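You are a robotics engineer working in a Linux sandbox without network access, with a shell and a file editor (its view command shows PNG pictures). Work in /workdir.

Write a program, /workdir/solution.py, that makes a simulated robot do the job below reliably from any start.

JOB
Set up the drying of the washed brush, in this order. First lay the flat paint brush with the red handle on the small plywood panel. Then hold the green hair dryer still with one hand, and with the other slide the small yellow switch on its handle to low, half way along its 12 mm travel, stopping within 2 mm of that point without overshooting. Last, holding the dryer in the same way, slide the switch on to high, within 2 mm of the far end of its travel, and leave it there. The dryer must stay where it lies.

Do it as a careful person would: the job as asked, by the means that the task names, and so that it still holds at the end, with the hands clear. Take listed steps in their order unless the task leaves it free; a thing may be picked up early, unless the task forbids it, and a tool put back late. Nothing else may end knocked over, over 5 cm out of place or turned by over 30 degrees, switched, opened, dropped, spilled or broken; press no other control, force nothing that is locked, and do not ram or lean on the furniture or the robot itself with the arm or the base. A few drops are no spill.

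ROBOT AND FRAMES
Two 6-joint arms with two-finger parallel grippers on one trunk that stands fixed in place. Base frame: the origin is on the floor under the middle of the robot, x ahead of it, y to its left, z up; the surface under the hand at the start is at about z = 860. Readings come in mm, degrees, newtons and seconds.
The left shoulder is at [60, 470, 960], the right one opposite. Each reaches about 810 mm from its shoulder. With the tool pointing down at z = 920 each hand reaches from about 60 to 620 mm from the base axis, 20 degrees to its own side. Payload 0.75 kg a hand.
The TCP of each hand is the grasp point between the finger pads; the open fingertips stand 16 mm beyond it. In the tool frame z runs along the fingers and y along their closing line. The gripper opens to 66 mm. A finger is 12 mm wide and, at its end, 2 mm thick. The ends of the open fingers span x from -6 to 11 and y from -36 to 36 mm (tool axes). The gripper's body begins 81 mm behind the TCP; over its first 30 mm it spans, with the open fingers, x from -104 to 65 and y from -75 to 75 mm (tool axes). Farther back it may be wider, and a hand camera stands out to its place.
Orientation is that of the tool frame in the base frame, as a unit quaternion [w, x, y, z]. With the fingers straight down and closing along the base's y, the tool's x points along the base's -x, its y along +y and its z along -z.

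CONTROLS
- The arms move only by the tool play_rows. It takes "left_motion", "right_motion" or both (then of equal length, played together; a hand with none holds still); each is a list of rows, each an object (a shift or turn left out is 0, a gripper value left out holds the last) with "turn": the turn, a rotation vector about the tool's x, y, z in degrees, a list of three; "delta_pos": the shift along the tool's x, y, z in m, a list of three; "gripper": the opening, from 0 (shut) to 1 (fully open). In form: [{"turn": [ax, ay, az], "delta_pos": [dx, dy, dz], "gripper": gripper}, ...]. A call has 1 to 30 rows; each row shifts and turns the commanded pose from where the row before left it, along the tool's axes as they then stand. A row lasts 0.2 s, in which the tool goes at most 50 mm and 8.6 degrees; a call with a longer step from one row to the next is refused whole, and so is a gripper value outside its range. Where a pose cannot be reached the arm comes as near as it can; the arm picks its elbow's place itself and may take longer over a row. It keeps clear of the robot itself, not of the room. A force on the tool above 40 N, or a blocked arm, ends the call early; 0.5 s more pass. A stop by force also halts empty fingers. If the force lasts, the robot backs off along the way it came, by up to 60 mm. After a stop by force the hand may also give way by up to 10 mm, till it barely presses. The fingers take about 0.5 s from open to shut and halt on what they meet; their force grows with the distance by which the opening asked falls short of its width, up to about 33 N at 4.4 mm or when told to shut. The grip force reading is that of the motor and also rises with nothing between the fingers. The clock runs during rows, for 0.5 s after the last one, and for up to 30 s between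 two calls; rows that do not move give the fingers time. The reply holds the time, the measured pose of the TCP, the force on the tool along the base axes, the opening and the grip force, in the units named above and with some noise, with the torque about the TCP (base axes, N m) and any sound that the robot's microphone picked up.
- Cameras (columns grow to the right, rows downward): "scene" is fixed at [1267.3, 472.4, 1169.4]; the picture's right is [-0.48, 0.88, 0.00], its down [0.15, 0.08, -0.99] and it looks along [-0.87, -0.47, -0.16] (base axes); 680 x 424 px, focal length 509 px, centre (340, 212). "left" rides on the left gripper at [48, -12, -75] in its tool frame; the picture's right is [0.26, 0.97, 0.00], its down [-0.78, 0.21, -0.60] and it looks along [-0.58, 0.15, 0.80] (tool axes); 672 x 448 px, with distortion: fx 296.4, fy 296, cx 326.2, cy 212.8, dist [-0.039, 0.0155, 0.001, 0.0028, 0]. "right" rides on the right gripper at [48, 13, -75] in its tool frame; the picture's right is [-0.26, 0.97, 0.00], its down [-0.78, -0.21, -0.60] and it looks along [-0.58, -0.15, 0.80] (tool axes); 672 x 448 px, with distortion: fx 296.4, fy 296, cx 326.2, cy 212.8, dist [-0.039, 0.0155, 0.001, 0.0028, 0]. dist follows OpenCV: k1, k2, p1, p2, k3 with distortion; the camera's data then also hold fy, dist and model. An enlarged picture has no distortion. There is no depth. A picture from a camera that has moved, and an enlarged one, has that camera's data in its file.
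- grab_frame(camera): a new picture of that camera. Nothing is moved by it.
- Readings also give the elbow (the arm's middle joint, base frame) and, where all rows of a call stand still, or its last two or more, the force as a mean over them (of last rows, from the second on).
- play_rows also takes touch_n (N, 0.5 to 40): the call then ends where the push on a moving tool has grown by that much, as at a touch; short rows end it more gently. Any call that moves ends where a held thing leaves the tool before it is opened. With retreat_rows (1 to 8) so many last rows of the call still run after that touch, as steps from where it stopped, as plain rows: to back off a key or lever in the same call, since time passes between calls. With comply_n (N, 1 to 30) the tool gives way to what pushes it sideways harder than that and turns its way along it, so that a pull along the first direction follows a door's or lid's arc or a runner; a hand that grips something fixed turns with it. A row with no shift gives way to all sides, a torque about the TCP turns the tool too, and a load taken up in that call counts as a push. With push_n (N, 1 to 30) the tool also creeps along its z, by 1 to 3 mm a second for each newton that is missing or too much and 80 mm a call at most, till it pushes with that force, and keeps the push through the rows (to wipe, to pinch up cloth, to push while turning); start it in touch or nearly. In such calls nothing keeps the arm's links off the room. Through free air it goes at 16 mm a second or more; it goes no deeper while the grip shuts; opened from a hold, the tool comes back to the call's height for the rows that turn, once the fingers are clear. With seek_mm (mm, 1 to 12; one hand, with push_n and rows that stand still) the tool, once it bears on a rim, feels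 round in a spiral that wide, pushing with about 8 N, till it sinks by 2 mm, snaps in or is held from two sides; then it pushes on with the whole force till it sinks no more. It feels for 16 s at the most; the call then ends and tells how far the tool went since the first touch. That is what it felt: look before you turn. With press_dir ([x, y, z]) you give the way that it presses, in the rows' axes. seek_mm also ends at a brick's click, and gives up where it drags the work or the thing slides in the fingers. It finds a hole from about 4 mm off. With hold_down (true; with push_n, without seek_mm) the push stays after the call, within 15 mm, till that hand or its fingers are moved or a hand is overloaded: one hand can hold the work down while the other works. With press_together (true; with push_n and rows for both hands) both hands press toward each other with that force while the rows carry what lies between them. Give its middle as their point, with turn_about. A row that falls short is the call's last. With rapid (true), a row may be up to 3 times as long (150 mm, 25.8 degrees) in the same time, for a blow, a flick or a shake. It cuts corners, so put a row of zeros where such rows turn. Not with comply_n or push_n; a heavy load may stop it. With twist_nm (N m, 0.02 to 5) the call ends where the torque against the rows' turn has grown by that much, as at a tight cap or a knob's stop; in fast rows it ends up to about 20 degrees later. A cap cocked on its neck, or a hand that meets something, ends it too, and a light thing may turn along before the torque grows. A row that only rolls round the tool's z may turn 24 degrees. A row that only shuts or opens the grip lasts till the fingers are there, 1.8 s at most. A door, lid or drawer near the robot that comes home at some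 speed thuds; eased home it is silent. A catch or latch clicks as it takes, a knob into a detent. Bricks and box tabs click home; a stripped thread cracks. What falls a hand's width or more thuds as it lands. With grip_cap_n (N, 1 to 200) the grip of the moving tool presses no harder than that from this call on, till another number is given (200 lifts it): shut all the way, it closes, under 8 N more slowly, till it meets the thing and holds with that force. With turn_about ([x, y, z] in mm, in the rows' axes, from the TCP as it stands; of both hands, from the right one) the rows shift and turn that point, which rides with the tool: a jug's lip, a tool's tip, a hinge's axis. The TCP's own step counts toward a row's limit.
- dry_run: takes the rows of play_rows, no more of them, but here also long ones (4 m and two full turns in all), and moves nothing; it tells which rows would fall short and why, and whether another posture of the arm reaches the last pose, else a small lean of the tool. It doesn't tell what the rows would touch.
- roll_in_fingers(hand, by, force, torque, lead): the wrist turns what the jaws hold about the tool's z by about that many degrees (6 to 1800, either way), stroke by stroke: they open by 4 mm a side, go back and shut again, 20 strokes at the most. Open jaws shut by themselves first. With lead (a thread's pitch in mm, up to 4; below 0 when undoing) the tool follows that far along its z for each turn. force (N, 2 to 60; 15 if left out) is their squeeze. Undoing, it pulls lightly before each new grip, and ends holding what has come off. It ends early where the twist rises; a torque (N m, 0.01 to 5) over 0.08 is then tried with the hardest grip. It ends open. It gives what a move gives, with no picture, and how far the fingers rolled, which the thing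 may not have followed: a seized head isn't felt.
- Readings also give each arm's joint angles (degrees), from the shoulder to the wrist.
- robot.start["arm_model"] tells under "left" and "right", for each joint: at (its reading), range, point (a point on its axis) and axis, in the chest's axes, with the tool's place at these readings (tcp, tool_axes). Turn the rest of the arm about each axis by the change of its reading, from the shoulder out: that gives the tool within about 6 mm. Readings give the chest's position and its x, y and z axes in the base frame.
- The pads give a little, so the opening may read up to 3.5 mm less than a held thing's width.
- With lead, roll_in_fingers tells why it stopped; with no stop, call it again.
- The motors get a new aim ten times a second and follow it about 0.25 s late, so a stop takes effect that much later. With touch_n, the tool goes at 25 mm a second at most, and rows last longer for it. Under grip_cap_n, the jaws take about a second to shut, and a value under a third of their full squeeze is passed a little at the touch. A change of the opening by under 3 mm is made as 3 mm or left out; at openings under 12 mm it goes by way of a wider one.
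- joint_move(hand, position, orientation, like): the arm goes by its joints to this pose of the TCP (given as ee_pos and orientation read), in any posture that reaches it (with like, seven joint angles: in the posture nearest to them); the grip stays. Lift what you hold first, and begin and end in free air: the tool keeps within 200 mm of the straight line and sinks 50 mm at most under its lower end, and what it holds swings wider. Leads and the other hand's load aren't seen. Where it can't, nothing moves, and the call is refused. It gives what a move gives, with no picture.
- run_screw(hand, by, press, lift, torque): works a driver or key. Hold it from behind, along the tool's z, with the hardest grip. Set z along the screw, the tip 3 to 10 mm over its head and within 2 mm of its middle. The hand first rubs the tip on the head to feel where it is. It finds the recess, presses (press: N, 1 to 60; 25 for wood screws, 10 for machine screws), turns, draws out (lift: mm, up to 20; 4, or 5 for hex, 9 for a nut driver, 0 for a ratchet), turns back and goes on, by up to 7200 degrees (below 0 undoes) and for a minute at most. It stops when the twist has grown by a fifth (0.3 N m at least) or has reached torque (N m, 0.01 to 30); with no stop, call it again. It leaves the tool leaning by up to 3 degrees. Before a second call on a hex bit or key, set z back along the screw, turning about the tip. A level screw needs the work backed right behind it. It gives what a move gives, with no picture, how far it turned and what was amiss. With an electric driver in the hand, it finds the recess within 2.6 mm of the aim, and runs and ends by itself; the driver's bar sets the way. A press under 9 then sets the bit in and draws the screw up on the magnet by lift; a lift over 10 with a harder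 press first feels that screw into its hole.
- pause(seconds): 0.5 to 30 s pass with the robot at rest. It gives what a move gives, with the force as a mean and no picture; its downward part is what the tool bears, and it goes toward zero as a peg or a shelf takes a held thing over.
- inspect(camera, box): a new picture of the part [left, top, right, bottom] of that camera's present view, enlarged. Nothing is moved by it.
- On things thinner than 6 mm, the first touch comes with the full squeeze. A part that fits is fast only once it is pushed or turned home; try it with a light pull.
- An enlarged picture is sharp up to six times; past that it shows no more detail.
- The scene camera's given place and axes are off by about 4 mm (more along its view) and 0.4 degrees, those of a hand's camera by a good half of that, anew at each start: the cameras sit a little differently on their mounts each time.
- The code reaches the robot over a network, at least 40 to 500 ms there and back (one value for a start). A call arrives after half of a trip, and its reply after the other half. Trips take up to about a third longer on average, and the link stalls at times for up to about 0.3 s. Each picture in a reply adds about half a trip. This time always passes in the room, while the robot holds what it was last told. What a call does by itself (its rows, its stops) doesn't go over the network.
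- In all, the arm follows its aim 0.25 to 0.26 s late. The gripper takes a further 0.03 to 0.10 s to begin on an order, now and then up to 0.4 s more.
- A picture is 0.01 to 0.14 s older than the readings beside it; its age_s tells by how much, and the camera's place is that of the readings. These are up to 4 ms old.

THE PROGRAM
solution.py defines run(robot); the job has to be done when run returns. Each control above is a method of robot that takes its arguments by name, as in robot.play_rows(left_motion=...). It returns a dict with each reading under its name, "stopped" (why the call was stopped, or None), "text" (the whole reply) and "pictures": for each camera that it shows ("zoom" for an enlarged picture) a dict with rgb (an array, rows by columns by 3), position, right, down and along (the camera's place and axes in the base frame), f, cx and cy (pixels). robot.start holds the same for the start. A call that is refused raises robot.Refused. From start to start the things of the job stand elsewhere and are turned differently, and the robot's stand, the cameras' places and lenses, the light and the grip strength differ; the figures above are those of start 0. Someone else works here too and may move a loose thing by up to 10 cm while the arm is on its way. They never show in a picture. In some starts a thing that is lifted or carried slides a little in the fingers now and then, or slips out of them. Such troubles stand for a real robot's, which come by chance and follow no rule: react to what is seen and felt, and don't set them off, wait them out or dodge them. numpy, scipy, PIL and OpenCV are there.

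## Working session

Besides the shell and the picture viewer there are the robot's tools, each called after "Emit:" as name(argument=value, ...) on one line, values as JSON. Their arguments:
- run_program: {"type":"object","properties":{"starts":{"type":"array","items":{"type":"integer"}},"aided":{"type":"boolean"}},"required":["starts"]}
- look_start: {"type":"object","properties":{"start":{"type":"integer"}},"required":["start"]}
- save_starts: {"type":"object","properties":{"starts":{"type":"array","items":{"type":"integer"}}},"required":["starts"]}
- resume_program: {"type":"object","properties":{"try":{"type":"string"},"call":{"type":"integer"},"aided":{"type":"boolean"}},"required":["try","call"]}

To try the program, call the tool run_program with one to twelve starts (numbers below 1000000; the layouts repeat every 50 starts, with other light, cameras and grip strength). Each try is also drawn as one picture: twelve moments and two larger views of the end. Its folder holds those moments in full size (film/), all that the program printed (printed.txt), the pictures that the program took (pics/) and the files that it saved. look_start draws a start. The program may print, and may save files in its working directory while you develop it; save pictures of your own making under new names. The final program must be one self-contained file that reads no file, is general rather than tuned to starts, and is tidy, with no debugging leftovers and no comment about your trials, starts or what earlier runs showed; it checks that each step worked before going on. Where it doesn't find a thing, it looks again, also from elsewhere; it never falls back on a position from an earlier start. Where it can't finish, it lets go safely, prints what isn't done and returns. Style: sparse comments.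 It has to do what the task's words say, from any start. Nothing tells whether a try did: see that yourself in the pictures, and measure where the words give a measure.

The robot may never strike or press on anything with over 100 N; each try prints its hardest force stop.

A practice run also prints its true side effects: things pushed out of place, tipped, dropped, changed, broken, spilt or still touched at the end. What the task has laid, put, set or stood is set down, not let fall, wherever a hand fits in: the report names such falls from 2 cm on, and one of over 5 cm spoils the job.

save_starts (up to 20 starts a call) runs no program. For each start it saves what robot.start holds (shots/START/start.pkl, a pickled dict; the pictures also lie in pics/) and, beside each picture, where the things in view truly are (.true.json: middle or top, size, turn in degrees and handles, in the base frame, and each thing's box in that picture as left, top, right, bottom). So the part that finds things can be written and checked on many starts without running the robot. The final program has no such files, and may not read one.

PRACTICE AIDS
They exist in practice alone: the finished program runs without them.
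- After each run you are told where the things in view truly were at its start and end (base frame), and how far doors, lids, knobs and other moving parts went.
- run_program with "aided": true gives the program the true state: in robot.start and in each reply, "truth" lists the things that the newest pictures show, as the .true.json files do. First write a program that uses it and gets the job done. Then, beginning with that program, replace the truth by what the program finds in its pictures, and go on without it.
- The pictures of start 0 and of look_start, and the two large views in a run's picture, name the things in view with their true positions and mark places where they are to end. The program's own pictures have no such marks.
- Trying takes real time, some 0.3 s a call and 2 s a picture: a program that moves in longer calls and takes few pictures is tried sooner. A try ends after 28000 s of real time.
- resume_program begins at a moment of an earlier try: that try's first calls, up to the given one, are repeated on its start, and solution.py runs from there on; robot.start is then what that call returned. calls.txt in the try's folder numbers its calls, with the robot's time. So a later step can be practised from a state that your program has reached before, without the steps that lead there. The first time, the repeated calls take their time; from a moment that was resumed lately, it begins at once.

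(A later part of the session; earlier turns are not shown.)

```bash
cd /workdir && cat src/a_base.py src/b_shapes.py src/c_vision.py
```

```text
"""Lay the brush on the panel, then hold the hair dryer and slide its switch to low and on to high."""
import contextlib
import itertools
import math

import cv2
import numpy as np
from scipy.spatial.transform import Rotation

TABLE = 860.0
X, Y, Z = np.eye(3)


class Failed(Exception):
    """A step didn't work; it may be tried again."""


def attempt(step, times=3):
    for left in reversed(range(times)):
        try:
            return step()
        except Failed:
            if not left:
                raise


# ---------------------------------------------------------------- geometry

def unit(v):
    return np.asarray(v, float) / np.linalg.norm(v)


def rot(axis, degrees):
    x, y, z = axis
    k = np.array([[0, -z, y], [z, 0, -x], [-y, x, 0]])
    a = math.radians(degrees)
    return np.eye(3) + math.sin(a) * k + (1 - math.cos(a)) * k @ k


def from_vector(degrees):
    size = np.linalg.norm(degrees)
    return rot(np.asarray(degrees) / size, size) if size > 1e-9 else np.eye(3)


def to_vector(R):
    return Rotation.from_matrix(R).as_rotvec(degrees=True)


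def heading(v):
    return math.degrees(math.atan2(v[1], v[0]))


def wrap(degrees):
    return (degrees + 180) % 360 - 180


class Pose:
    def __init__(self, p=(0, 0, 0), R=np.eye(3)):
        self.p, self.R = np.array(p, float), R

    def __matmul__(self, other):
        return Pose(self(other.p), self.R @ other.R)

    def __call__(self, points):
        return np.asarray(points) @ self.R.T + self.p

    @property
    def inv(self):
        return Pose(-self.p @ self.R, self.R.T)

    @property
    def yaw(self):
        return heading(self.R[:, 0])

    def shifted(self, by):
        return Pose(self.p + by, self.R)

    def back(self, mm):
        return self.shifted(-mm * self.R[:, 2])

    def twist(self, other):
        """The shift and the turn, along the base axes, that lead to the other pose."""
        return np.r_[other.p - self.p, to_vector(other.R @ self.R.T)]

    def twisted(self, by):
        return Pose(self.p + by[:3], from_vector(by[3:]) @ self.R)

    def gap(self, other):
        return np.linalg.norm(self.p - other.p), np.linalg.norm(to_vector(self.R.T @ other.R))


# ---------------------------------------------------------------- shapes: lists of (colour, layer, convex points)

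def rounded(a, b, r, n=5):
    t = np.linspace(0, np.pi / 2, n)
    return np.vstack([np.c_[sa * (a - r) + r * np.cos(t + k * np.pi / 2), sb * (b - r) + r * np.sin(t + k * np.pi / 2)]
                      for k, (sa, sb) in enumerate([(1, 1), (-1, 1), (-1, -1), (1, -1)])])


def block(xs, ys, zs):
    return np.array(list(itertools.product(xs, ys, zs)), float)


def slices(sections, axis):
    return np.vstack([np.insert(outline, axis, at, axis=1) for at, outline in sections])


# The dryer's frame lies on the handle's top, under the switch at off: y along the slide, x to the barrel's rear.
BARREL_Y, BARREL_Z = 79.0, -16.0
BARREL = [(43.5, 34.8), (29.5, 38.9), (-2.4, 40), (-23.5, 39.2), (-73.4, 29.1), (-101.8, 25.9), (-126.5, 24.5)]
SWITCH_BACK = -6.5
DRYER_SLOPE = 7.9


def dryer_shape():
    t = np.linspace(0, 2 * np.pi, 48, endpoint=False)
    rings = [(x, np.c_[BARREL_Y + r * np.cos(t), BARREL_Z + r * np.sin(t)]) for x, r in BARREL]
    section = rounded(19.1, 15.9, 11.3)
    handle = [(y, section * k + [0, -15.9]) for y, k in ((50, 1), (-20, 1), (-81.5, 1), (-89.6, 0.835), (-93, 0.45))]
    knob = [(z, rounded(6.03 - i, 6.52 - i, 2.14 - i, 4)) for z, i in ((0.9, 2.1), (1.5, 0.62), (2.9, 0), (5.9, 0),
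                                                                         (6.75, 0.16), (7.45, 0.62), (7.9, 1.3), (8.05, 2.1))]
    return [('yellow', 2, slices(knob, 2)), ('plate', 1, block((-8, 8), (-12, 26), (0, 0.8))),
            ('green', 0, slices(handle, 1))] + [('green', 3, slices(rings[a:b], 0)) for a, b in ((0, 5), (4, 6), (5, 7))]


def brush_shape():
    widths = [(-110.5, 2.4), (-108.3, 7), (-105.2, 10.3), (-100, 13.1), (-90.4, 14.6), (-80.7, 15.3), (-71, 15), (-61.3, 13.85),
              (-42, 10.8), (-29, 9.75), (-22.5, 10.6), (-13, 14.35), (-3.2, 18.9), (6.5, 21.8), (16.4, 23.8)]
    cuts = [(x, rounded(w, min(w, 7.2), min(w, 6.5), 4)) for x, w in widths]
    return [('red', 0, slices(cuts[a:b], 0)) for a, b in ((0, 9), (8, 10), (9, 11), (10, 12), (11, 15))] + [
        ('steel', 0, slices([(x, rounded(25.3, 8.3, 6)) for x in (17.5, 54)], 0)),
        ('bristle', 0, slices([(x, rounded(25.5, 7, 3)) for x in (54, 110.3)], 0))]


DRYER, BRUSH = dryer_shape(), brush_shape()
PANEL = [('wood', 0, block((-125, 125), (-100, 100), (-18, 0)))]


def fingers(width, length=25, start=0):
    """The two wedges of the gripper in the tool frame, from their tips back."""
    return [('finger', 0, np.array([[x, side * (width / 2 + y), 16 - d] for d in (start, length)
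                                    for x in (8.7 + 0.18 * d, -1.2 - 0.35 * d) for y in (0.1 * d - 0.36, 1.25 + 0.53 * d)]))
            for side in (1, -1)]


# For keeping clear, things and arms are sets of balls: rows of x, y, z, radius.
DRYER_BALLS = np.array([(x, BARREL_Y, BARREL_Z, r) for x, r in ((15, 43), (-15, 41), (-45, 36), (-72, 31), (-92, 29), (-110, 29))]
                       + [(0, y, BARREL_Z, 19) for y in range(-78, 50, 18)], float)
BRUSH_BALLS = np.array([(x, 0, 0, 12) for x in range(-100, -10, 20)] + [(x, y, 0, 12) for x in range(0, 110, 25) for y in (-15, 15)], float)
HAND_BALLS = np.array([(0, y, -88, 24) for y in (-56, -28, 0, 28, 56)] + [
    (30, 0, -112, 26), (0, 0, -122, 38), (-52, 0, -130, 28), (-88, 0, -122, 28), (0, 0, -165, 38), (0, 0, -200, 40)], float)


def moved_balls(pose, balls):
    return np.c_[pose(balls[:, :3]), balls[:, 3]]


def ball_gaps(balls, others):
    return (np.linalg.norm(balls[:, None, :3] - others[:, :3], axis=2) - others[:, 3]).min(1) - balls[:, 3]


def box_gaps(balls, pose, low, high):
    local = pose.inv(balls[:, :3])
    return np.linalg.norm(local - np.clip(local, low, high), axis=1) - balls[:, 3]


# ---------------------------------------------------------------- pictures

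def ramp(value, low, high):
    return np.clip((value - low) / (high - low), 0, 1).astype(np.float32)


def white_of(rgb):
    """The colour of the table's paper: the bright pixels, less those as yellow as the panel."""
    pixels = cv2.blur(rgb, (5, 5))[::3, ::3].reshape(-1, 3).astype(float) + 1
    pixels = pixels[(np.log(pixels[:, 1] / pixels[:, 2]) < 0.3) & (pixels.max(1) < 250)]
    return np.median(pixels[pixels[:, 1] >= np.percentile(pixels[:, 1], 75)], axis=0)


class View:
    """A picture without distortion, with its camera and a map of how well each pixel fits each colour."""

    def __init__(self, picture, white, camera=None):
        rgb, self.f, self.centre = picture['rgb'], picture['f'], np.array([picture['cx'], picture['cy']])
        if 'dist' in picture:
            lens = np.array([[self.f, 0, picture['cx']], [0, picture['fy'], picture['cy']], [0, 0, 1]])
            plain = np.array([[self.f, 0, picture['cx']], [0, self.f, picture['cy']], [0, 0, 1]])
            maps = cv2.initUndistortRectifyMap(lens, np.array(picture['dist'], float), None, plain, rgb.shape[1::-1], cv2.CV_32FC1)
            rgb = cv2.remap(rgb, *maps, cv2.INTER_CUBIC, borderMode=cv2.BORDER_REPLICATE)
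        axes = np.column_stack([picture['right'], picture['down'], picture['along']])
        self.camera = camera or Pose(picture['position'], Rotation.from_matrix(axes).as_matrix())
        self.size = np.array(rgb.shape[1::-1])
        self.sharp = cv2.GaussianBlur(rgb.astype(np.float32), (0, 0), 0.6)
        soft = cv2.GaussianBlur(rgb.astype(np.float32), (0, 0), 1.1) / white.astype(np.float32)
        r, g, b = cv2.split(np.log(soft + 0.03))
        self.light = soft[..., 1]
        green, lit = ramp(g - r, 0.01, 0.11), ramp(soft.max(2), 0.06, 0.12)
        red = ramp(r - g, 0.25, 0.65) * ramp(g - b, 0.45, 0.3)
        self.colour = {'green': green * lit, 'plate': 1 - green, 'yellow': ramp(g - b, 0.15, 0.55), 'red': red * lit,
                       'wood': ramp(g - b, 0.08, 0.28) * ramp(r - g, 0.04, 0.14) * lit * (1 - red),
                       'bristle': ramp(self.light, 0.5, 0.2), 'finger': ramp(self.light, 0.6, 0.3)}
        self.hidden = np.zeros(rgb.shape[:2], np.uint8)

    def project(self, points):
        local = self.camera.inv(points)
        return local[..., :2] / np.maximum(local[..., 2:], 1) * self.f + self.centre

    def on_plane(self, uv, z):
        ray = self.camera.R @ np.r_[(uv - self.centre) / self.f, 1]
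        return self.camera.p + ray * (z - self.camera.p[2]) / min(ray[2], -1e-3)

    def hull(self, points):
        points = points[self.camera.inv(points)[:, 2] > 8]
        if len(points) < 3:
            return points[:0], np.zeros((0, 2))
        uv = self.project(points)
        order = cv2.convexHull(uv.astype(np.float32), returnPoints=False)[:, 0]
        return points[order], uv[order]

    def paint(self, clouds, scale=1.0):
        mask = np.zeros((self.size[::-1] * scale).astype(int), np.uint8)
        for points in clouds:
            uv = self.hull(points)[1]
            if len(uv) > 2:
                cv2.fillConvexPoly(mask, np.clip(uv * scale * 8, -2e5, 2e5).astype(np.int32), 1, shift=3)
        return mask

    def hide(self, clouds, margin):
        self.hidden |= cv2.dilate(self.paint(clouds), np.ones((2 * margin + 1,) * 2, np.uint8))

    def hide_balls(self, balls):
        for (u, v), depth, r in zip(self.project(balls[:, :3]), self.camera.inv(balls[:, :3])[:, 2], balls[:, 3]):
            if depth > r + 10:
                cv2.circle(self.hidden, (int(u), int(v)), int(self.f * (r + 3) / depth), 1, -1)

    def box(self, points, margin):
        uv = self.project(points)
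        low, high = uv.min(0), uv.max(0)
        size = self.size * np.clip(max((high - low + 2 * margin) / self.size), 1 / 6, 1)
        corner = np.clip((low + high - size) / 2, 0, self.size - size)
        return [int(v) for v in (*corner, *(corner + size))]


def sample(image, uv):
    uv = uv.astype(np.float32)
    return cv2.remap(image, uv[..., 0], uv[..., 1], cv2.INTER_LINEAR, borderMode=cv2.BORDER_REPLICATE)


def within(polygon, uv):
    if len(polygon) < 3:
        return np.zeros(len(uv), bool)
    edge, rel = np.roll(polygon, -1, 0) - polygon, uv[:, None] - polygon
    return (edge[:, 0] * rel[..., 1] - edge[:, 1] * rel[..., 0] >= 0).all(1)


def placed(shape, pose, slide=0.0):
    return [pose(points + slide * Y * (colour == 'yellow')) for colour, _, points in shape]


def outline(view, shape, pose, slide):
    """Per part, the points of its outline that ought to show, and the outline's normals in the picture."""
    hulls = [view.hull(points) for points in placed(shape, pose, slide)]
    for k, ((colour, layer, _), (corners, uv)) in enumerate(zip(shape, hulls)):
        if colour not in view.colour or len(uv) < 3:
            continue
        edge = np.roll(uv, -1, 0) - uv
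        length = np.linalg.norm(edge, axis=1) + 1e-9
        ends = np.cumsum(length)
        at = np.arange(0, ends[-1], np.clip(ends[-1] / 80, 2, 8))
        i = np.searchsorted(ends, at, 'right')
        share = (1 - (ends[i] - at) / length[i])[:, None]
        depth = view.camera.inv(corners)[:, 2:]
        j = (i + 1) % len(uv)
        share = share * depth[i] / (share * depth[i] + (1 - share) * depth[j])
        points = corners[i] + share * (corners[j] - corners[i])
        normals = np.c_[edge[i, 1], -edge[i, 0]] / length[i, None]
        pixels = view.project(points)
        keep = ((pixels > 4) & (pixels < view.size - 5)).all(1)
        keep[keep] = view.hidden[tuple(pixels[keep].round().astype(int).T[::-1])] == 0
        for m, (_, other_layer, _) in enumerate(shape):
            if m != k and (other_layer >= layer or shape[m][0] == colour):
                keep[keep] = ~within(hulls[m][1], (pixels + 1.5 * normals)[keep])
        if keep.any():
            yield colour, points[keep], normals[keep]


def find_edges(view, colour, pixels, normals, reach, pitch):
    """How far along each normal the colour ends, and whether it does; it may fade over some eight steps of the pitch."""
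    steps = np.arange(-reach - 10 * pitch, reach + 10.01 * pitch, pitch)
    lines = pixels[:, None] + steps[:, None] * normals[:, None]
    total = np.cumsum(sample(view.colour[colour], lines), axis=1)
    fall = (2 * total[:, 8:-8] - total[:, :-16] - total[:, 16:]) / 8
    best = np.argmax(fall * (1 - 0.3 * (steps[8:-8] / (reach + 1)) ** 2), axis=1)
    rows = np.arange(len(pixels))[:, None]
    near = best[:, None] + 8 + np.arange(-3, 6)
    contrast = np.linalg.norm(np.gradient(sample(view.sharp, lines), axis=1), axis=2)[rows, near]
    weight = np.maximum(contrast - 0.7 * contrast.max(1, keepdims=True), 0) + 1e-9
    offset = (steps[near] * weight).sum(1) / weight.sum(1)
    covered = sample(view.hidden, (pixels + offset[:, None] * normals)[:, None])[:, 0]
    return offset, (fall[rows[:, 0], best] > 0.4) & (covered == 0)


class Fit:
    """Fits a shape's pose, and the slide of its switch, to the edges in one or more views."""

    def __init__(self, views, shape, pose, prior, reaches, slide=0.0):
        self.pose, self.slide = pose, slide
        for reach in reaches:
            self.match(views, shape, reach)
            for _ in range(3):
                self.step(prior, reach)
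        self.match(views, shape, reaches[-1])

    def match(self, views, shape, reach):
        self.pairs, hits = [], {}
        for view in views:
            for colour, points, normals in outline(view, shape, self.pose, self.slide):
                pixels, per_mm = view.project(points), view.f / view.camera.inv(points)[:, 2].mean()
                pitch = np.clip(0.6 * per_mm, 0.5, 1.25) if colour == 'green' and per_mm < 4.5 else 0.5
                offset, found = find_edges(view, colour, pixels, normals, int(np.clip(reach * per_mm, 2, 90)), pitch)
                hits.setdefault(colour, []).extend(found & (abs(offset) < 1.5 + 0.01 * math.sqrt(view.f) * per_mm ** 0.5 + 0.15 * per_mm))
                sliding = Y * (colour == 'yellow')
                own = self.pose.inv(points[found]) - self.slide * sliding
                self.pairs.append((view, own, sliding, normals[found], (pixels + offset[:, None] * normals)[found], per_mm,
                                   {'bristle': 0.8, 'red': 0.3, 'green': 0.2, 'wood': 0.4}.get(colour, 0.08)))
        self.count = {colour: int(np.sum(hit)) for colour, hit in hits.items()}
        self.share = {colour: float(np.mean(hit)) for colour, hit in hits.items()}

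    def moved(self, x):
        return self.pose.twisted(x[:6]), self.slide + x[6]

    def step(self, prior, reach):
        def errors(x):
            pose, slide = self.moved(x)
            misses = [((view.project(pose(own + slide * sliding)) - seen) * normals).sum(1) / math.hypot(0.5, rough * per_mm, 0.15 * reach * per_mm)
                      for view, own, sliding, normals, seen, per_mm, rough in self.pairs]
            return np.concatenate(misses + [prior(pose)])

        now = errors(np.zeros(7))
        slope = np.column_stack([(errors(0.01 * e) - now) / 0.01 for e in np.eye(7)])
        n = sum(len(pair[1]) for pair in self.pairs)
        weight = np.ones(len(now))
        weight[:n] = 0.3 / (1 + (now[:n] / 2) ** 2) ** 2
        normal = slope.T @ (slope * weight[:, None]) + np.eye(7) * 0.002
        self.pose, self.slide = self.moved(-np.linalg.solve(normal, slope.T @ (weight * now)))

    def shows(self, colour, count, share=0.6):
        return self.count.get(colour, 0) >= count and self.share[colour] >= share


class Thing:
    """A thing that lies on the table: its shape, main colour, height and slope, and how far it may rock to one side."""

    def __init__(self, name, shape, colour, height, slope=0.0, rock=0.0):
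        self.name, self.shape, self.colour, self.height, self.slope, self.rock = name, shape, colour, height, slope, rock
        corners = np.vstack([points for _, _, points in shape])
        self.middle = (corners.min(0) + corners.max(0)) / 2
        self.pose = self.mark = None

    def lying(self, x, y, yaw):
        return Pose((x, y, TABLE + self.height), rot(Z, yaw) @ rot(X, self.slope) @ rot(Y, -self.rock / 2))

    def resting(self, pose):
        return self.lying(*pose.p[:2], heading(pose.R[:, 1]) - 90)

    def prior(self, tilt, height):
        def errors(pose):
            off = to_vector(self.resting(pose).R.T @ pose.R)
            return [off[0] / tilt, off[1] / math.hypot(tilt, self.rock / 2), (pose.p[2] - TABLE - self.height) / height]
        return errors

    def guesses(self, view):
        """Rough poses, best first, from the overlap of the shape with patches of its colour."""
        mask = ((view.colour[self.colour] > 0.6) & (view.hidden == 0)).astype(np.uint8)
        mask = cv2.morphologyEx(mask, cv2.MORPH_OPEN, np.ones((3, 3), np.uint8))
        mask = cv2.morphologyEx(mask, cv2.MORPH_CLOSE, np.ones((9, 9), np.uint8))
        count, labels, stats, centres = cv2.connectedComponentsWithStats(cv2.dilate(mask, np.ones((7, 7), np.uint8)))
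        clouds = [points[::max(1, len(points) // 50) | 1] for colour, _, points in self.shape if colour == self.colour]
        middle = np.vstack(clouds).mean(0)
        spots = {k: view.on_plane(centres[k], self.lying(0, 0, 0)(middle)[2]) for k in range(1, count) if stats[k, 4] > 120}
        spots = {k: p for k, p in spots.items() if 120 < p[0] < 900 and abs(p[1]) < 850}
        mask = mask * np.isin(labels, list(spots))
        seen = cv2.resize(mask.astype(np.float32), None, fx=0.5, fy=0.5, interpolation=cv2.INTER_AREA)
        clear = view.hidden[::2, ::2] == 0

        def overlap(x):
            pose = self.lying(x[0], x[1], x[2])
            pose = pose.shifted(-(pose.R @ middle) * [1, 1, 0])
            drawn = (view.paint([pose(points) for points in clouds], 0.5) > 0) & clear
            both = seen[drawn].sum()
            return both / (seen.sum() + drawn.sum() - both + 1), pose

        def climb(x):
            best = overlap(x)
            for size in (24, 12, 6, 3):
                for _ in range(6):
                    steps = [sign * size * e for e in np.diag([1, 1, 0.7]) for sign in (1, -1)]
                    trial, step = max(((overlap(x + step), step) for step in steps), key=lambda t: t[0][0])
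                    if trial[0] <= best[0]:
                        break
                    best, x = trial, x + step
            return best

        found = sorted((climb(np.array([*spots[k][:2], yaw])) for k in sorted(spots, key=lambda k: -stats[k, 4])[:2]
                        for yaw in range(0, 360, 45)), key=lambda f: -f[0])
        if spots and self.pose:
            found.insert(0, climb(np.array([*self.pose(middle)[:2], self.pose.yaw])))
        least = max([0.2] + [0.7 * score for score, _ in found])
        found = [pose for score, pose in found if score > least]
        return [pose for i, pose in enumerate(found) if not any(np.less(pose.gap(other), 15).all() for other in found[:i])][:5]

    def find(self, view, tilt, height):
        fits = [Fit([view], self.shape, pose, self.prior(tilt, height), (12, 8, 5, 3, 2)) for pose in self.guesses(view)]
        fits = [fit for fit in fits if fit.shows(self.colour, 25, 0.45)]
        return max(fits, key=lambda fit: sum(fit.count.values()), default=None)


def near(pose, mm, degrees):
    return lambda other: np.r_[(other.p - pose.p) / mm, to_vector(pose.R.T @ other.R) / degrees]


def flank_shifts(view, dryer, points):
    """How far along the slide the sharpest edge lies from each point in the dryer's frame, and whether nothing hides it."""
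    steps = np.arange(-3, 3, 0.05)
    lines = view.project(dryer(points[:, None] + steps[:, None] * Y))
    contrast = np.linalg.norm(np.gradient(sample(view.sharp, lines), axis=1), axis=2)
    weight = np.maximum(contrast - 0.7 * contrast.max(1, keepdims=True), 0) + 1e-9
    clear = ~sample(view.hidden, lines).any(1) & ((lines > 0) & (lines < view.size)).all((1, 2))
    return weight @ steps / weight.sum(1), clear


def brush_gaps(points):
    """How far points in the brush's frame lie outside its outline."""
    x, y = points[..., 0], points[..., 1]
    return np.maximum(abs(x) - 110, abs(y) - np.interp(x, (-110, -85, -29, 17), (8, 15.5, 10, 25.5)))


def find_cord(view, brush, dryer):
    """The thin dark line on the table round the brush, in the brush's frame, with the stretch that lies across it."""
    x, y = np.meshgrid(np.arange(-260, 261, 2.0), np.arange(-200, 201, 2.0))
    plane = np.dstack([x, y, 0 * x])
    uv = view.project(brush(plane))
    own = cv2.dilate(sample(view.paint(placed(BRUSH, brush)), uv), np.ones((3, 3), np.uint8)) > 0
    covered = own | (sample(view.hidden | view.paint(placed(DRYER, dryer)), uv) > 0) | ((uv < 0) | (uv > view.size)).any(2)
    light = sample(view.light, uv)
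    light[own] = np.median(light[~covered])
    ground = cv2.morphologyEx(light, cv2.MORPH_CLOSE, cv2.getStructuringElement(cv2.MORPH_ELLIPSE, (9, 9)))
    dark = (light < 0.45 * ground) & (ground > 0.3) & ~covered
    _, labels, stats, _ = cv2.connectedComponentsWithStats(dark.astype(np.uint8))
    cord = plane[dark & (stats[:, 2:4].max(1) > 9)[labels]]
    close = cord[brush_gaps(cord) < 12][::3]
    across = [close[:, None] + share * (close - close[:, None]) for share in (0.2, 0.35, 0.5)]
    across = np.unique(np.reshape(across, (-1, 3)) // 2 * 2, axis=0)
    return np.vstack([cord, across[brush_gaps(across) < 0], 1000 * Y])
```

```bash
cd /workdir && cat src/d_arm.py src/e_room.py
```

```text
# ---------------------------------------------------------------- arms

UPPER_ARM, FOREARM, HAND = math.hypot(60, 300), 300.0, 200.0
ELBOW_OFFSET = math.degrees(math.atan2(60, 300))
LOWEST, HIGHEST = np.array([-170, -100, 18, -170, -100, -170]), np.array([170, 69, 170, 170, 122, 170])
OPEN = 66.0
DOWN = rot(X, 180)
FINGER_BALLS = 8
STILL = {'delta_pos': [0, 0, 0]}


class Link:
    """The robot, with its newest readings."""

    def __init__(self, robot):
        self.robot, self.last = robot, robot.start

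    def call(self, name, **arguments):
        try:
            reply = getattr(self.robot, name)(**arguments)
        except self.robot.Refused as refusal:
            raise Failed(f'{name} was refused: {refusal}')
        if 'left_ee_pos' in reply:
            self.last = reply
        return reply

    def picture(self, camera, box=None):
        if box is None:
            return self.call('grab_frame', camera=camera)['pictures'][camera]
        return self.call('inspect', camera=camera, box=box)['pictures']['zoom']


class Arm:
    """Poses and joints are true ones: the readings plus joint offsets that are learnt from what the camera sees."""

    def __init__(self, link, name):
        self.link, self.name = link, name
        self.side = 1 if name == 'left' else -1
        self.shoulder = np.array(link.last['chest position']) + [60, 470 * self.side, 0]
        self.offsets = np.zeros(6)
        self.aim = self.reading
        picture = link.last['pictures'][name]
        self.white = white_of(picture['rgb'])
        self.wide = View(picture, self.white)
        self.lens = self.reading.inv @ self.wide.camera
        self.backdrop, self.calibrated = 0 * picture['rgb'], False
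        self.calibrate(picture)
        self.other = None
        self.held = None

    def read(self, key):
        return self.link.last[f'{self.name}_{key}']

    @property
    def reading(self):
        return Pose(self.read('ee_pos'), Rotation.from_quat(np.roll(self.read('orientation'), -1)).as_matrix())

    @property
    def joints(self):
        return np.delete(self.read('joint angles'), 2) * [-self.side, 1, 1, -self.side, 1, -self.side] + self.offsets

    @property
    def pose(self):
        return self.tool(self.joints) @ self.tool(self.joints - self.offsets).inv @ self.reading

    @property
    def width(self):
        return self.read('gripper_width')

    def links(self, q):
        base = rot(Z, q[0])
        elbow = self.shoulder + UPPER_ARM * (base @ rot(Y, q[1] + ELBOW_OFFSET))[:, 2]
        forearm = base @ rot(Y, q[1] + q[2])
        wrist = elbow + FOREARM * forearm[:, 2]
        R = forearm @ rot(Z, q[3]) @ rot(Y, q[4]) @ rot(Z, q[5])
        return elbow, wrist, Pose(wrist + HAND * R[:, 2], R)

    def tool(self, q):
        return self.links(q)[2]

    def balls(self, q=None, width=None, held=None):
        """The arm's balls, the fingers' first, and those of the brush if its pose in the hand is given."""
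        elbow, wrist, tool = self.links(self.joints if q is None else q)
        half = (self.width if width is None else width) / 2
        own = [(x, side * (half + y), z, r) for x, y, z, r in ((3.5, 1.5, 11, 6), (3, 5, -3, 9), (2, 9, -22, 14), (2, 15, -50, 22))
               for side in (1, -1)] + [(54, -12 * self.side, -84, 21)]
        forearm = np.c_[np.linspace(wrist, elbow, 6)[1:], np.full(5, 38)]
        load = [moved_balls(tool @ held, BRUSH_BALLS)] if held else []
        return np.vstack([moved_balls(tool, np.vstack([own, HAND_BALLS])), forearm] + load)

    def solve(self, pose, roll=0.0):
        """Joint angles for a pose with the elbow up and the forearm's roll near the given one; None out of reach."""
        w = pose.back(HAND).p - self.shoulder
        d = np.linalg.norm(w)
        if not 100 < d < UPPER_ARM + FOREARM:
            return None
        lean = math.degrees(math.atan2(math.hypot(w[0], w[1]), w[2]))
        a = math.degrees(math.acos((UPPER_ARM ** 2 + d * d - FOREARM ** 2) / (2 * UPPER_ARM * d)))
        b = math.degrees(math.acos((FOREARM ** 2 + d * d - UPPER_ARM ** 2) / (2 * FOREARM * d)))
        M = (rot(Z, heading(w)) @ rot(Y, lean + b)).T @ pose.R
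        wrist = [heading(M[:2, 2]), math.degrees(math.acos(min(1, max(-1, M[2, 2])))), heading((-M[2, 0], M[2, 1]))]
        if abs(wrap(wrist[0] - roll)) > 120:
            wrist = [wrap(wrist[0] + 180), -wrist[1], wrap(wrist[2] + 180)]
        return np.array([heading(w), lean - a - ELBOW_OFFSET, a + b + ELBOW_OFFSET, *wrist])

    def postures(self, poses):
        """Joint angles for poses that follow one another; None unless all are within reach and limits."""
        found = []
        for pose in poses:
            q = self.solve(pose, found[-1][3] if found else 0)
            if q is None or (q - self.offsets < LOWEST).any() or (q - self.offsets > HIGHEST).any():
                return None
            if found and abs(q - found[-1]).max() > 60:
                return None
            found.append(q)
        return found

    def strain(self, q):
        """Grows near the joints' ends, with the arm stretched out and with the wrist straight."""
        return float(np.maximum([40 - q[2], q[1] - 60, 25 - abs(q[4]), q[4] - 112, abs(q[5]) - 160], 0).sum()) / 10

    def slope(self, pose):
        """How a pose that rides with the tool shifts and turns with each joint."""
        q = self.joints
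        return np.column_stack([pose.twist(self.tool(q + 0.1 * e) @ self.tool(q).inv @ pose) / 0.1 for e in np.eye(6)])

    def play(self, poses, pace=30, turn=8):
        """Leads the commanded pose through poses that are given as they would be read."""
        path = []
        for a, b in zip([self.aim] + poses, poses):
            n = math.ceil(max(*np.divide(a.gap(b), (pace, turn)), 1))
            path += [a.twisted(a.twist(b) * k / n) for k in range(1, n + 1)]
        for i in range(0, len(path), 30):
            part = path[i:i + 30]
            steps = [a.inv @ b for a, b in zip([self.aim] + part, part)]
            rows = [{'delta_pos': list(step.p / 1000), 'turn': list(to_vector(step.R))} for step in steps]
            stopped = self.send(rows)
            if stopped:
                raise Failed(f'the {self.name} arm was stopped: {stopped}')
            self.aim = part[-1]

    def send(self, rows, **options):
        stopped = self.link.call('play_rows', **{self.name + '_motion': rows}, **options)['stopped']
        if stopped:
            self.aim = self.reading
        return stopped

    def follow(self, poses):
        to_reading = self.tool(self.joints - self.offsets) @ self.tool(self.joints).inv
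        self.play([to_reading @ pose for pose in poses], 15, 4)

    def swing(self, postures):
        q0, path = self.solve(self.aim, self.joints[3]), []
        if q0 is None:
            q0 = self.joints - self.offsets
        for q1 in np.array(postures) - self.offsets:
            for n in itertools.count(1):
                part = [path[-1] if path else self.aim] + [self.tool(q) for q in np.linspace(q0, q1, n + 1)[1:]]
                if n > 90 or all(np.less(a.gap(b), (30, 8)).all() for a, b in zip(part, part[1:])):
                    break
            q0, path = q1, path + part[1:]
        self.play(path + path[-1:])

    def nudge(self, shift, turn=(0, 0, 0), pace=15):
        self.play([self.aim.twisted(np.r_[shift, turn])], pace, 4)

    def settle(self, goal, mm, tries=15):
        """Adds to the command what the tool lacks of the goal; at last without the shoulder, which moves in jerks."""
        for _ in range(tries):
            miss = self.pose.twist(goal)
            far, turned = self.pose.gap(goal)
            if far < mm and turned < 2.5:
                return
            if not np.less(self.aim.gap(self.reading), (40, 8)).all():
                self.play([self.reading])
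                break
            if far < 4.5 and turned < 2.5:
                weight = np.array([1, 1, 1, 0.5, 0.5, 0.5])
                slope = self.slope(self.pose) * weight[:, None] * [1, 0, 1, 1, 1, 1]
                turns = np.linalg.solve(slope.T @ slope + 0.2 * np.eye(6), slope.T @ (weight * miss))
                self.play([self.aim @ self.tool(self.joints).inv @ self.tool(self.joints + turns)])
            else:
                self.nudge(0.8 * miss[:3], 0.8 * miss[3:])
        if np.linalg.norm(self.pose.p - goal.p) > mm + 3:
            raise Failed(f'the {self.name} hand does not get to its place')

    def lower(self, goal, force, beyond):
        """Comes down from some way above the goal till the push has grown by the force; tells whether it did."""
        free, before = [], self.pose.p[2]
        for _ in range(50):
            miss, push = self.pose.twist(goal), self.read('force')[2]
            moving, before = before - self.pose.p[2] > 1, self.pose.p[2]
            if moving:
                free.append(push)
            if push > 28 or (miss[2] > -14 and free and push > np.median(free[-4:]) + force):
                return True
            if miss[2] > beyond:
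                break
            miss *= 0.6 * moving * np.array([1, 1, 0, 1, 1, 1])
            self.nudge(miss[:3] - np.clip((before - goal.p[2] - 6) / 3, 2, 8) * Z, miss[3:])
        return False

    def jaws(self, mm, force=200):
        self.send([{'gripper': mm / OPEN}, STILL, STILL, STILL], grip_cap_n=force)

    def see(self, around=None):
        """The hand camera's view, enlarged on some points if these are given."""
        box = None
        if around is not None:
            self.wide.camera = self.pose @ self.lens
            box = self.wide.box(around, 6)
        picture = self.link.picture(self.name, box)
        if box is None:
            self.calibrate(picture)
        view = View(picture, self.white, self.pose @ self.lens)
        view.hide(placed(fingers(self.width, 62), self.pose), int(1 + view.f / 100))
        view.hide_balls(self.other.balls())
        return view

    def calibrate(self, picture):
        """Finds how the camera sits on its mount from the open fingertips, against the brightest of all backgrounds."""
        if self.calibrated or self.width < OPEN - 0.5:
            return
        self.backdrop = np.maximum(self.backdrop, picture['rgb'])
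        view = View({**picture, 'rgb': self.backdrop}, self.white, self.lens)
        pose = Pose()
        for reaches in ((8, 5, 3), (2, 1, 1)):
            view.hidden = view.paint(placed(fingers(OPEN, 62, 22), pose))
            fit = Fit([view], fingers(OPEN), pose, near(Pose(), 4, 0.05), reaches)
            pose = fit.pose
        if fit.shows('finger', 30, 0.5):
            self.lens = self.lens.shifted(-pose.p)
        self.calibrated = fit.shows('finger', 60, 0.9)


# ---------------------------------------------------------------- finding things and moving among them

class Robot:
    def __init__(self, robot):
        self.link = Link(robot)
        self.left, self.right = Arm(self.link, 'left'), Arm(self.link, 'right')
        self.left.other, self.right.other = self.right, self.left
        self.white = white_of(robot.start['pictures']['scene']['rgb'])
        self.brush = Thing('brush', BRUSH, 'red', 8)
        self.panel = Thing('panel', PANEL, 'wood', 18)
        self.dryer = Thing('dryer', DRYER, 'green', 47, DRYER_SLOPE, 8.6)
        self.doubt = np.diag([1.3, 1.2, 1.5, 3, 2.2, 2] * 2 + [0] * 6) ** 2  # of both arms' joint offsets and a thing's pose

    def dryer_balls(self):
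        return moved_balls(self.dryer.pose, DRYER_BALLS)

    def room(self, balls, touching=()):
        """The least gap between an arm's balls and the room; the fingers may touch what is named."""
        gaps = {'table': balls[:, 2] - balls[:, 3] - TABLE,
                'far corner': box_gaps(balls, Pose(), (560, 390, 0), (2000, 2000, TABLE + 200))}
        if self.dryer.pose:
            gaps['dryer'] = ball_gaps(balls, self.dryer_balls())
        if self.panel.pose:
            gaps['panel'] = box_gaps(balls, self.panel.pose, (-125, -100, -18), (125, 100, 17))
        return min(gap[FINGER_BALLS * (name in touching):].min() for name, gap in gaps.items())

    def go(self, arm, goal):
        """Swings to a posture, raising the arm on the way as far as it takes to keep clear."""
        others = arm.other.balls(held=arm.other.held)

        def gap(q):
            balls = arm.balls(q, held=arm.held)
            return min(self.room(balls), ball_gaps(balls, others).min())

        start, routes = arm.joints, []
        ends = gap(start), gap(goal)
        for first, last in sorted(itertools.product((0, 4, 8, 14, 22, 32), repeat=2), key=sum):
            route = [start, start - first * np.eye(6)[1], goal - last * np.eye(6)[1], goal]
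            path = np.vstack([np.linspace(a, b, 2 + int(abs(a - b).max() / 5)) for a, b in zip(route, route[1:])])
            away = [abs(path - end).max(1) for end in (start, goal)]
            need = np.minimum(35, np.minimum(ends[0] + 1.5 * away[0], ends[1] + 1.5 * away[1]))
            routes.append((min(gap(q) - least for q, least in zip(path, need)), route))
            if routes[-1][0] > -2:
                break
        spare, route = max(routes, key=lambda r: r[0])
        if spare < -20:
            raise Failed(f'there is no clear way for the {arm.name} arm')
        arm.swing([q for q, before in zip(route[1:], route) if (q != before).any()])

    def park(self, arm):
        goal = arm.solve(Pose((330, 470 * arm.side, TABLE + 240), rot(Y, 180)))
        if abs(arm.joints - goal)[:5].max() > 8:
            self.go(arm, np.r_[goal[:5], np.clip(arm.joints[5], -160, 160)])

    def calibrate(self, arm):
        """Rolls the hand on till both fingertips have shown against the bright table."""
        for roll in (30, -60, 90, -120, 150):
            if not arm.calibrated:
                self.go(arm, arm.joints + roll * np.eye(6)[5])
                arm.see()

    def withdraw(self, arm, width=OPEN):
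        """Opens the hand and, if it is near anything, draws it back."""
        if arm.width < width - 1:
            arm.jaws(width)
        balls = arm.balls()
        if min(self.room(balls), ball_gaps(balls, arm.other.balls(held=arm.other.held)).min()) < 60:
            arm.nudge(-45 * arm.pose.R[:, 2] + 25 * Z)

    def hover(self, arm, point, distance, tried=()):
        """Brings the point into the part of the hand camera's picture that the fingers leave free."""
        ray, others, options = unit(arm.lens.R @ [0, -0.29, 1]), arm.other.balls(), []
        for lean, yaw in itertools.product((-20, 0, 15, 30, 45, 60), range(0, 360, 30)):
            R = rot(Z, heading(point - arm.shoulder)) @ rot(Y, -lean) @ rot(Z, yaw) @ DOWN
            for q in arm.postures([Pose(point - R @ (arm.lens.p + distance * ray), R)]) or ():
                balls = arm.balls(q)
                if min(self.room(balls), ball_gaps(balls, others).min()) > 40 and all((R @ ray) @ way < 0.94 for way in tried):
                    options.append((arm.strain(q) + 6 * (R @ ray)[2] + abs(q - arm.joints).max() / 150, q, R @ ray))
        if not options:
            raise Failed(f'the {arm.name} hand has no view of {point.round()}')
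        _, q, way = min(options, key=lambda option: option[0])
        self.go(arm, q)
        return way

    def overview(self):
        view = View(self.link.picture('scene'), self.white)
        for arm in (self.left, self.right):
            view.hide_balls(arm.balls())
        return view

    def spot(self, thing, view=None):
        """Finds a thing roughly: by the scene camera, or else by searching the table with the hands."""
        view = view or self.overview()
        fit = thing.find(view, 1, 6)
        thing.mark = fit and self.mark(view, thing, fit)
        for arm, y in itertools.product((self.right, self.left), (-50, 150, 350, 550)):
            if fit is None and not arm.held:
                self.park(arm.other)
                self.hover(arm, np.array([470, y * arm.side, TABLE]), 380)
                fit = thing.find(arm.see(), 4, 20)
        if fit is None:
            raise Failed(f'the {thing.name} is not to be seen')
        thing.pose = thing.resting(fit.pose)

    def mark(self, view, thing, fit):
        return view.on_plane(view.project(fit.pose.p), TABLE + thing.height)

    def has_moved(self, thing):
        """Asks the scene camera whether a thing has moved since it last saw it, and follows it if so."""
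        view = self.overview()
        fit = thing.find(view, 1, 6)
        if fit is None or thing.mark is None:
            return False
        shift = self.mark(view, thing, fit) - thing.mark
        if np.linalg.norm(shift) < 12:
            return False
        thing.pose, thing.mark = thing.resting(Pose(thing.pose.p + shift, fit.pose.R)), thing.mark + shift
        return True

    def look_at(self, arm, thing, distance):
        """Finds a thing with a hand camera, if need be from several sides; gives the view and the pose seen."""
        self.park(arm.other)
        tried = []
        for _ in range(3):
            tried.append(self.hover(arm, thing.pose(thing.middle), distance, tried))
            view = arm.see()
            fit = thing.find(view, 3, 15)
            if fit and np.linalg.norm((fit.pose(thing.middle) - thing.pose(thing.middle))[:2]) < 45:
                return view, fit.pose
            if fit:
                thing.pose, tried = thing.resting(fit.pose), []
            else:
                self.spot(thing)
        raise Failed(f'the {arm.name} hand does not see the {thing.name}')

    def assume(self, thing, seen):
        """Forgets all about a thing's pose but that it rests on the table."""
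        thing.pose = thing.resting(seen)
        axes = np.kron(np.eye(2), rot(Z, thing.pose.yaw)) * [100, 100, 2, 0.4, 0.4 + thing.rock / 2, 30]
        self.doubt[12:] = self.doubt[:, 12:] = 0
        self.doubt[12:, 12:] = axes @ axes.T

    def learn(self, arm, thing, seen):
        """Refines the joint offsets and the thing's pose from a sight of it, unless that is too far off."""
        slope = np.hstack([arm.slope(seen) * (arm is each) for each in (self.left, self.right)] + [-np.eye(6)])
        self.doubt[:12, :12] += 0.2 ** 2 * np.eye(12)
        weight = np.linalg.inv(slope @ self.doubt @ slope.T + np.diag([1.5, 1.5, 2, 0.8, 0.8, 0.8]) ** 2)
        miss, gain = seen.twist(thing.pose), self.doubt @ slope.T @ weight
        if miss @ weight @ miss > 35:
            return False
        left, right, own = np.split(gain @ miss, 3)
        self.left.offsets, self.right.offsets = self.left.offsets + left, self.right.offsets + right
        thing.pose = thing.pose.twisted(own)
        self.doubt -= gain @ slope @ self.doubt
        return True

    def survey(self, thing, distance, *arms):
        """Finds where a thing rests, which also shows how far the hands are from their readings."""
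        for k, arm in enumerate(arms):
            seen = self.look_at(arm, thing, distance)[1]
            if not (k and self.learn(arm, thing, seen)):
                self.assume(thing, seen)
                self.learn(arm, thing, seen)

    def look_round(self):
        view = self.overview()
        for thing in (self.dryer, self.panel):
            self.spot(thing, view)
        for arm in (self.left, self.right):
            self.calibrate(arm)
        self.survey(self.panel, 380, self.left)
        self.survey(self.dryer, 300, self.left, self.right)

    def track(self, arm, thing, seen, mm, degrees):
        """Refines the pose at which the hand sees a thing."""
        view, shifts = arm.see(), np.array([0 * X, X, -X, Y, -Y]) * 1.5 * mm
        fits = [Fit([view], thing.shape, seen @ Pose(shift), near(seen, mm, degrees), (1.5 * mm, mm, 4, 2.5, 1.5)) for shift in shifts]
        fit = max(fits, key=lambda fit: sum(fit.count.values()) - fit.pose.gap(seen)[0] / mm)
        if not (fit.shows(thing.colour, 15) or fit.shows(thing.colour, 35, 0.45) or fit.shows('yellow', 15) and fit.shows('plate', 15)):
            raise Failed(f'the {thing.name} is not where the {arm.name} hand saw it')
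        return fit.pose
```

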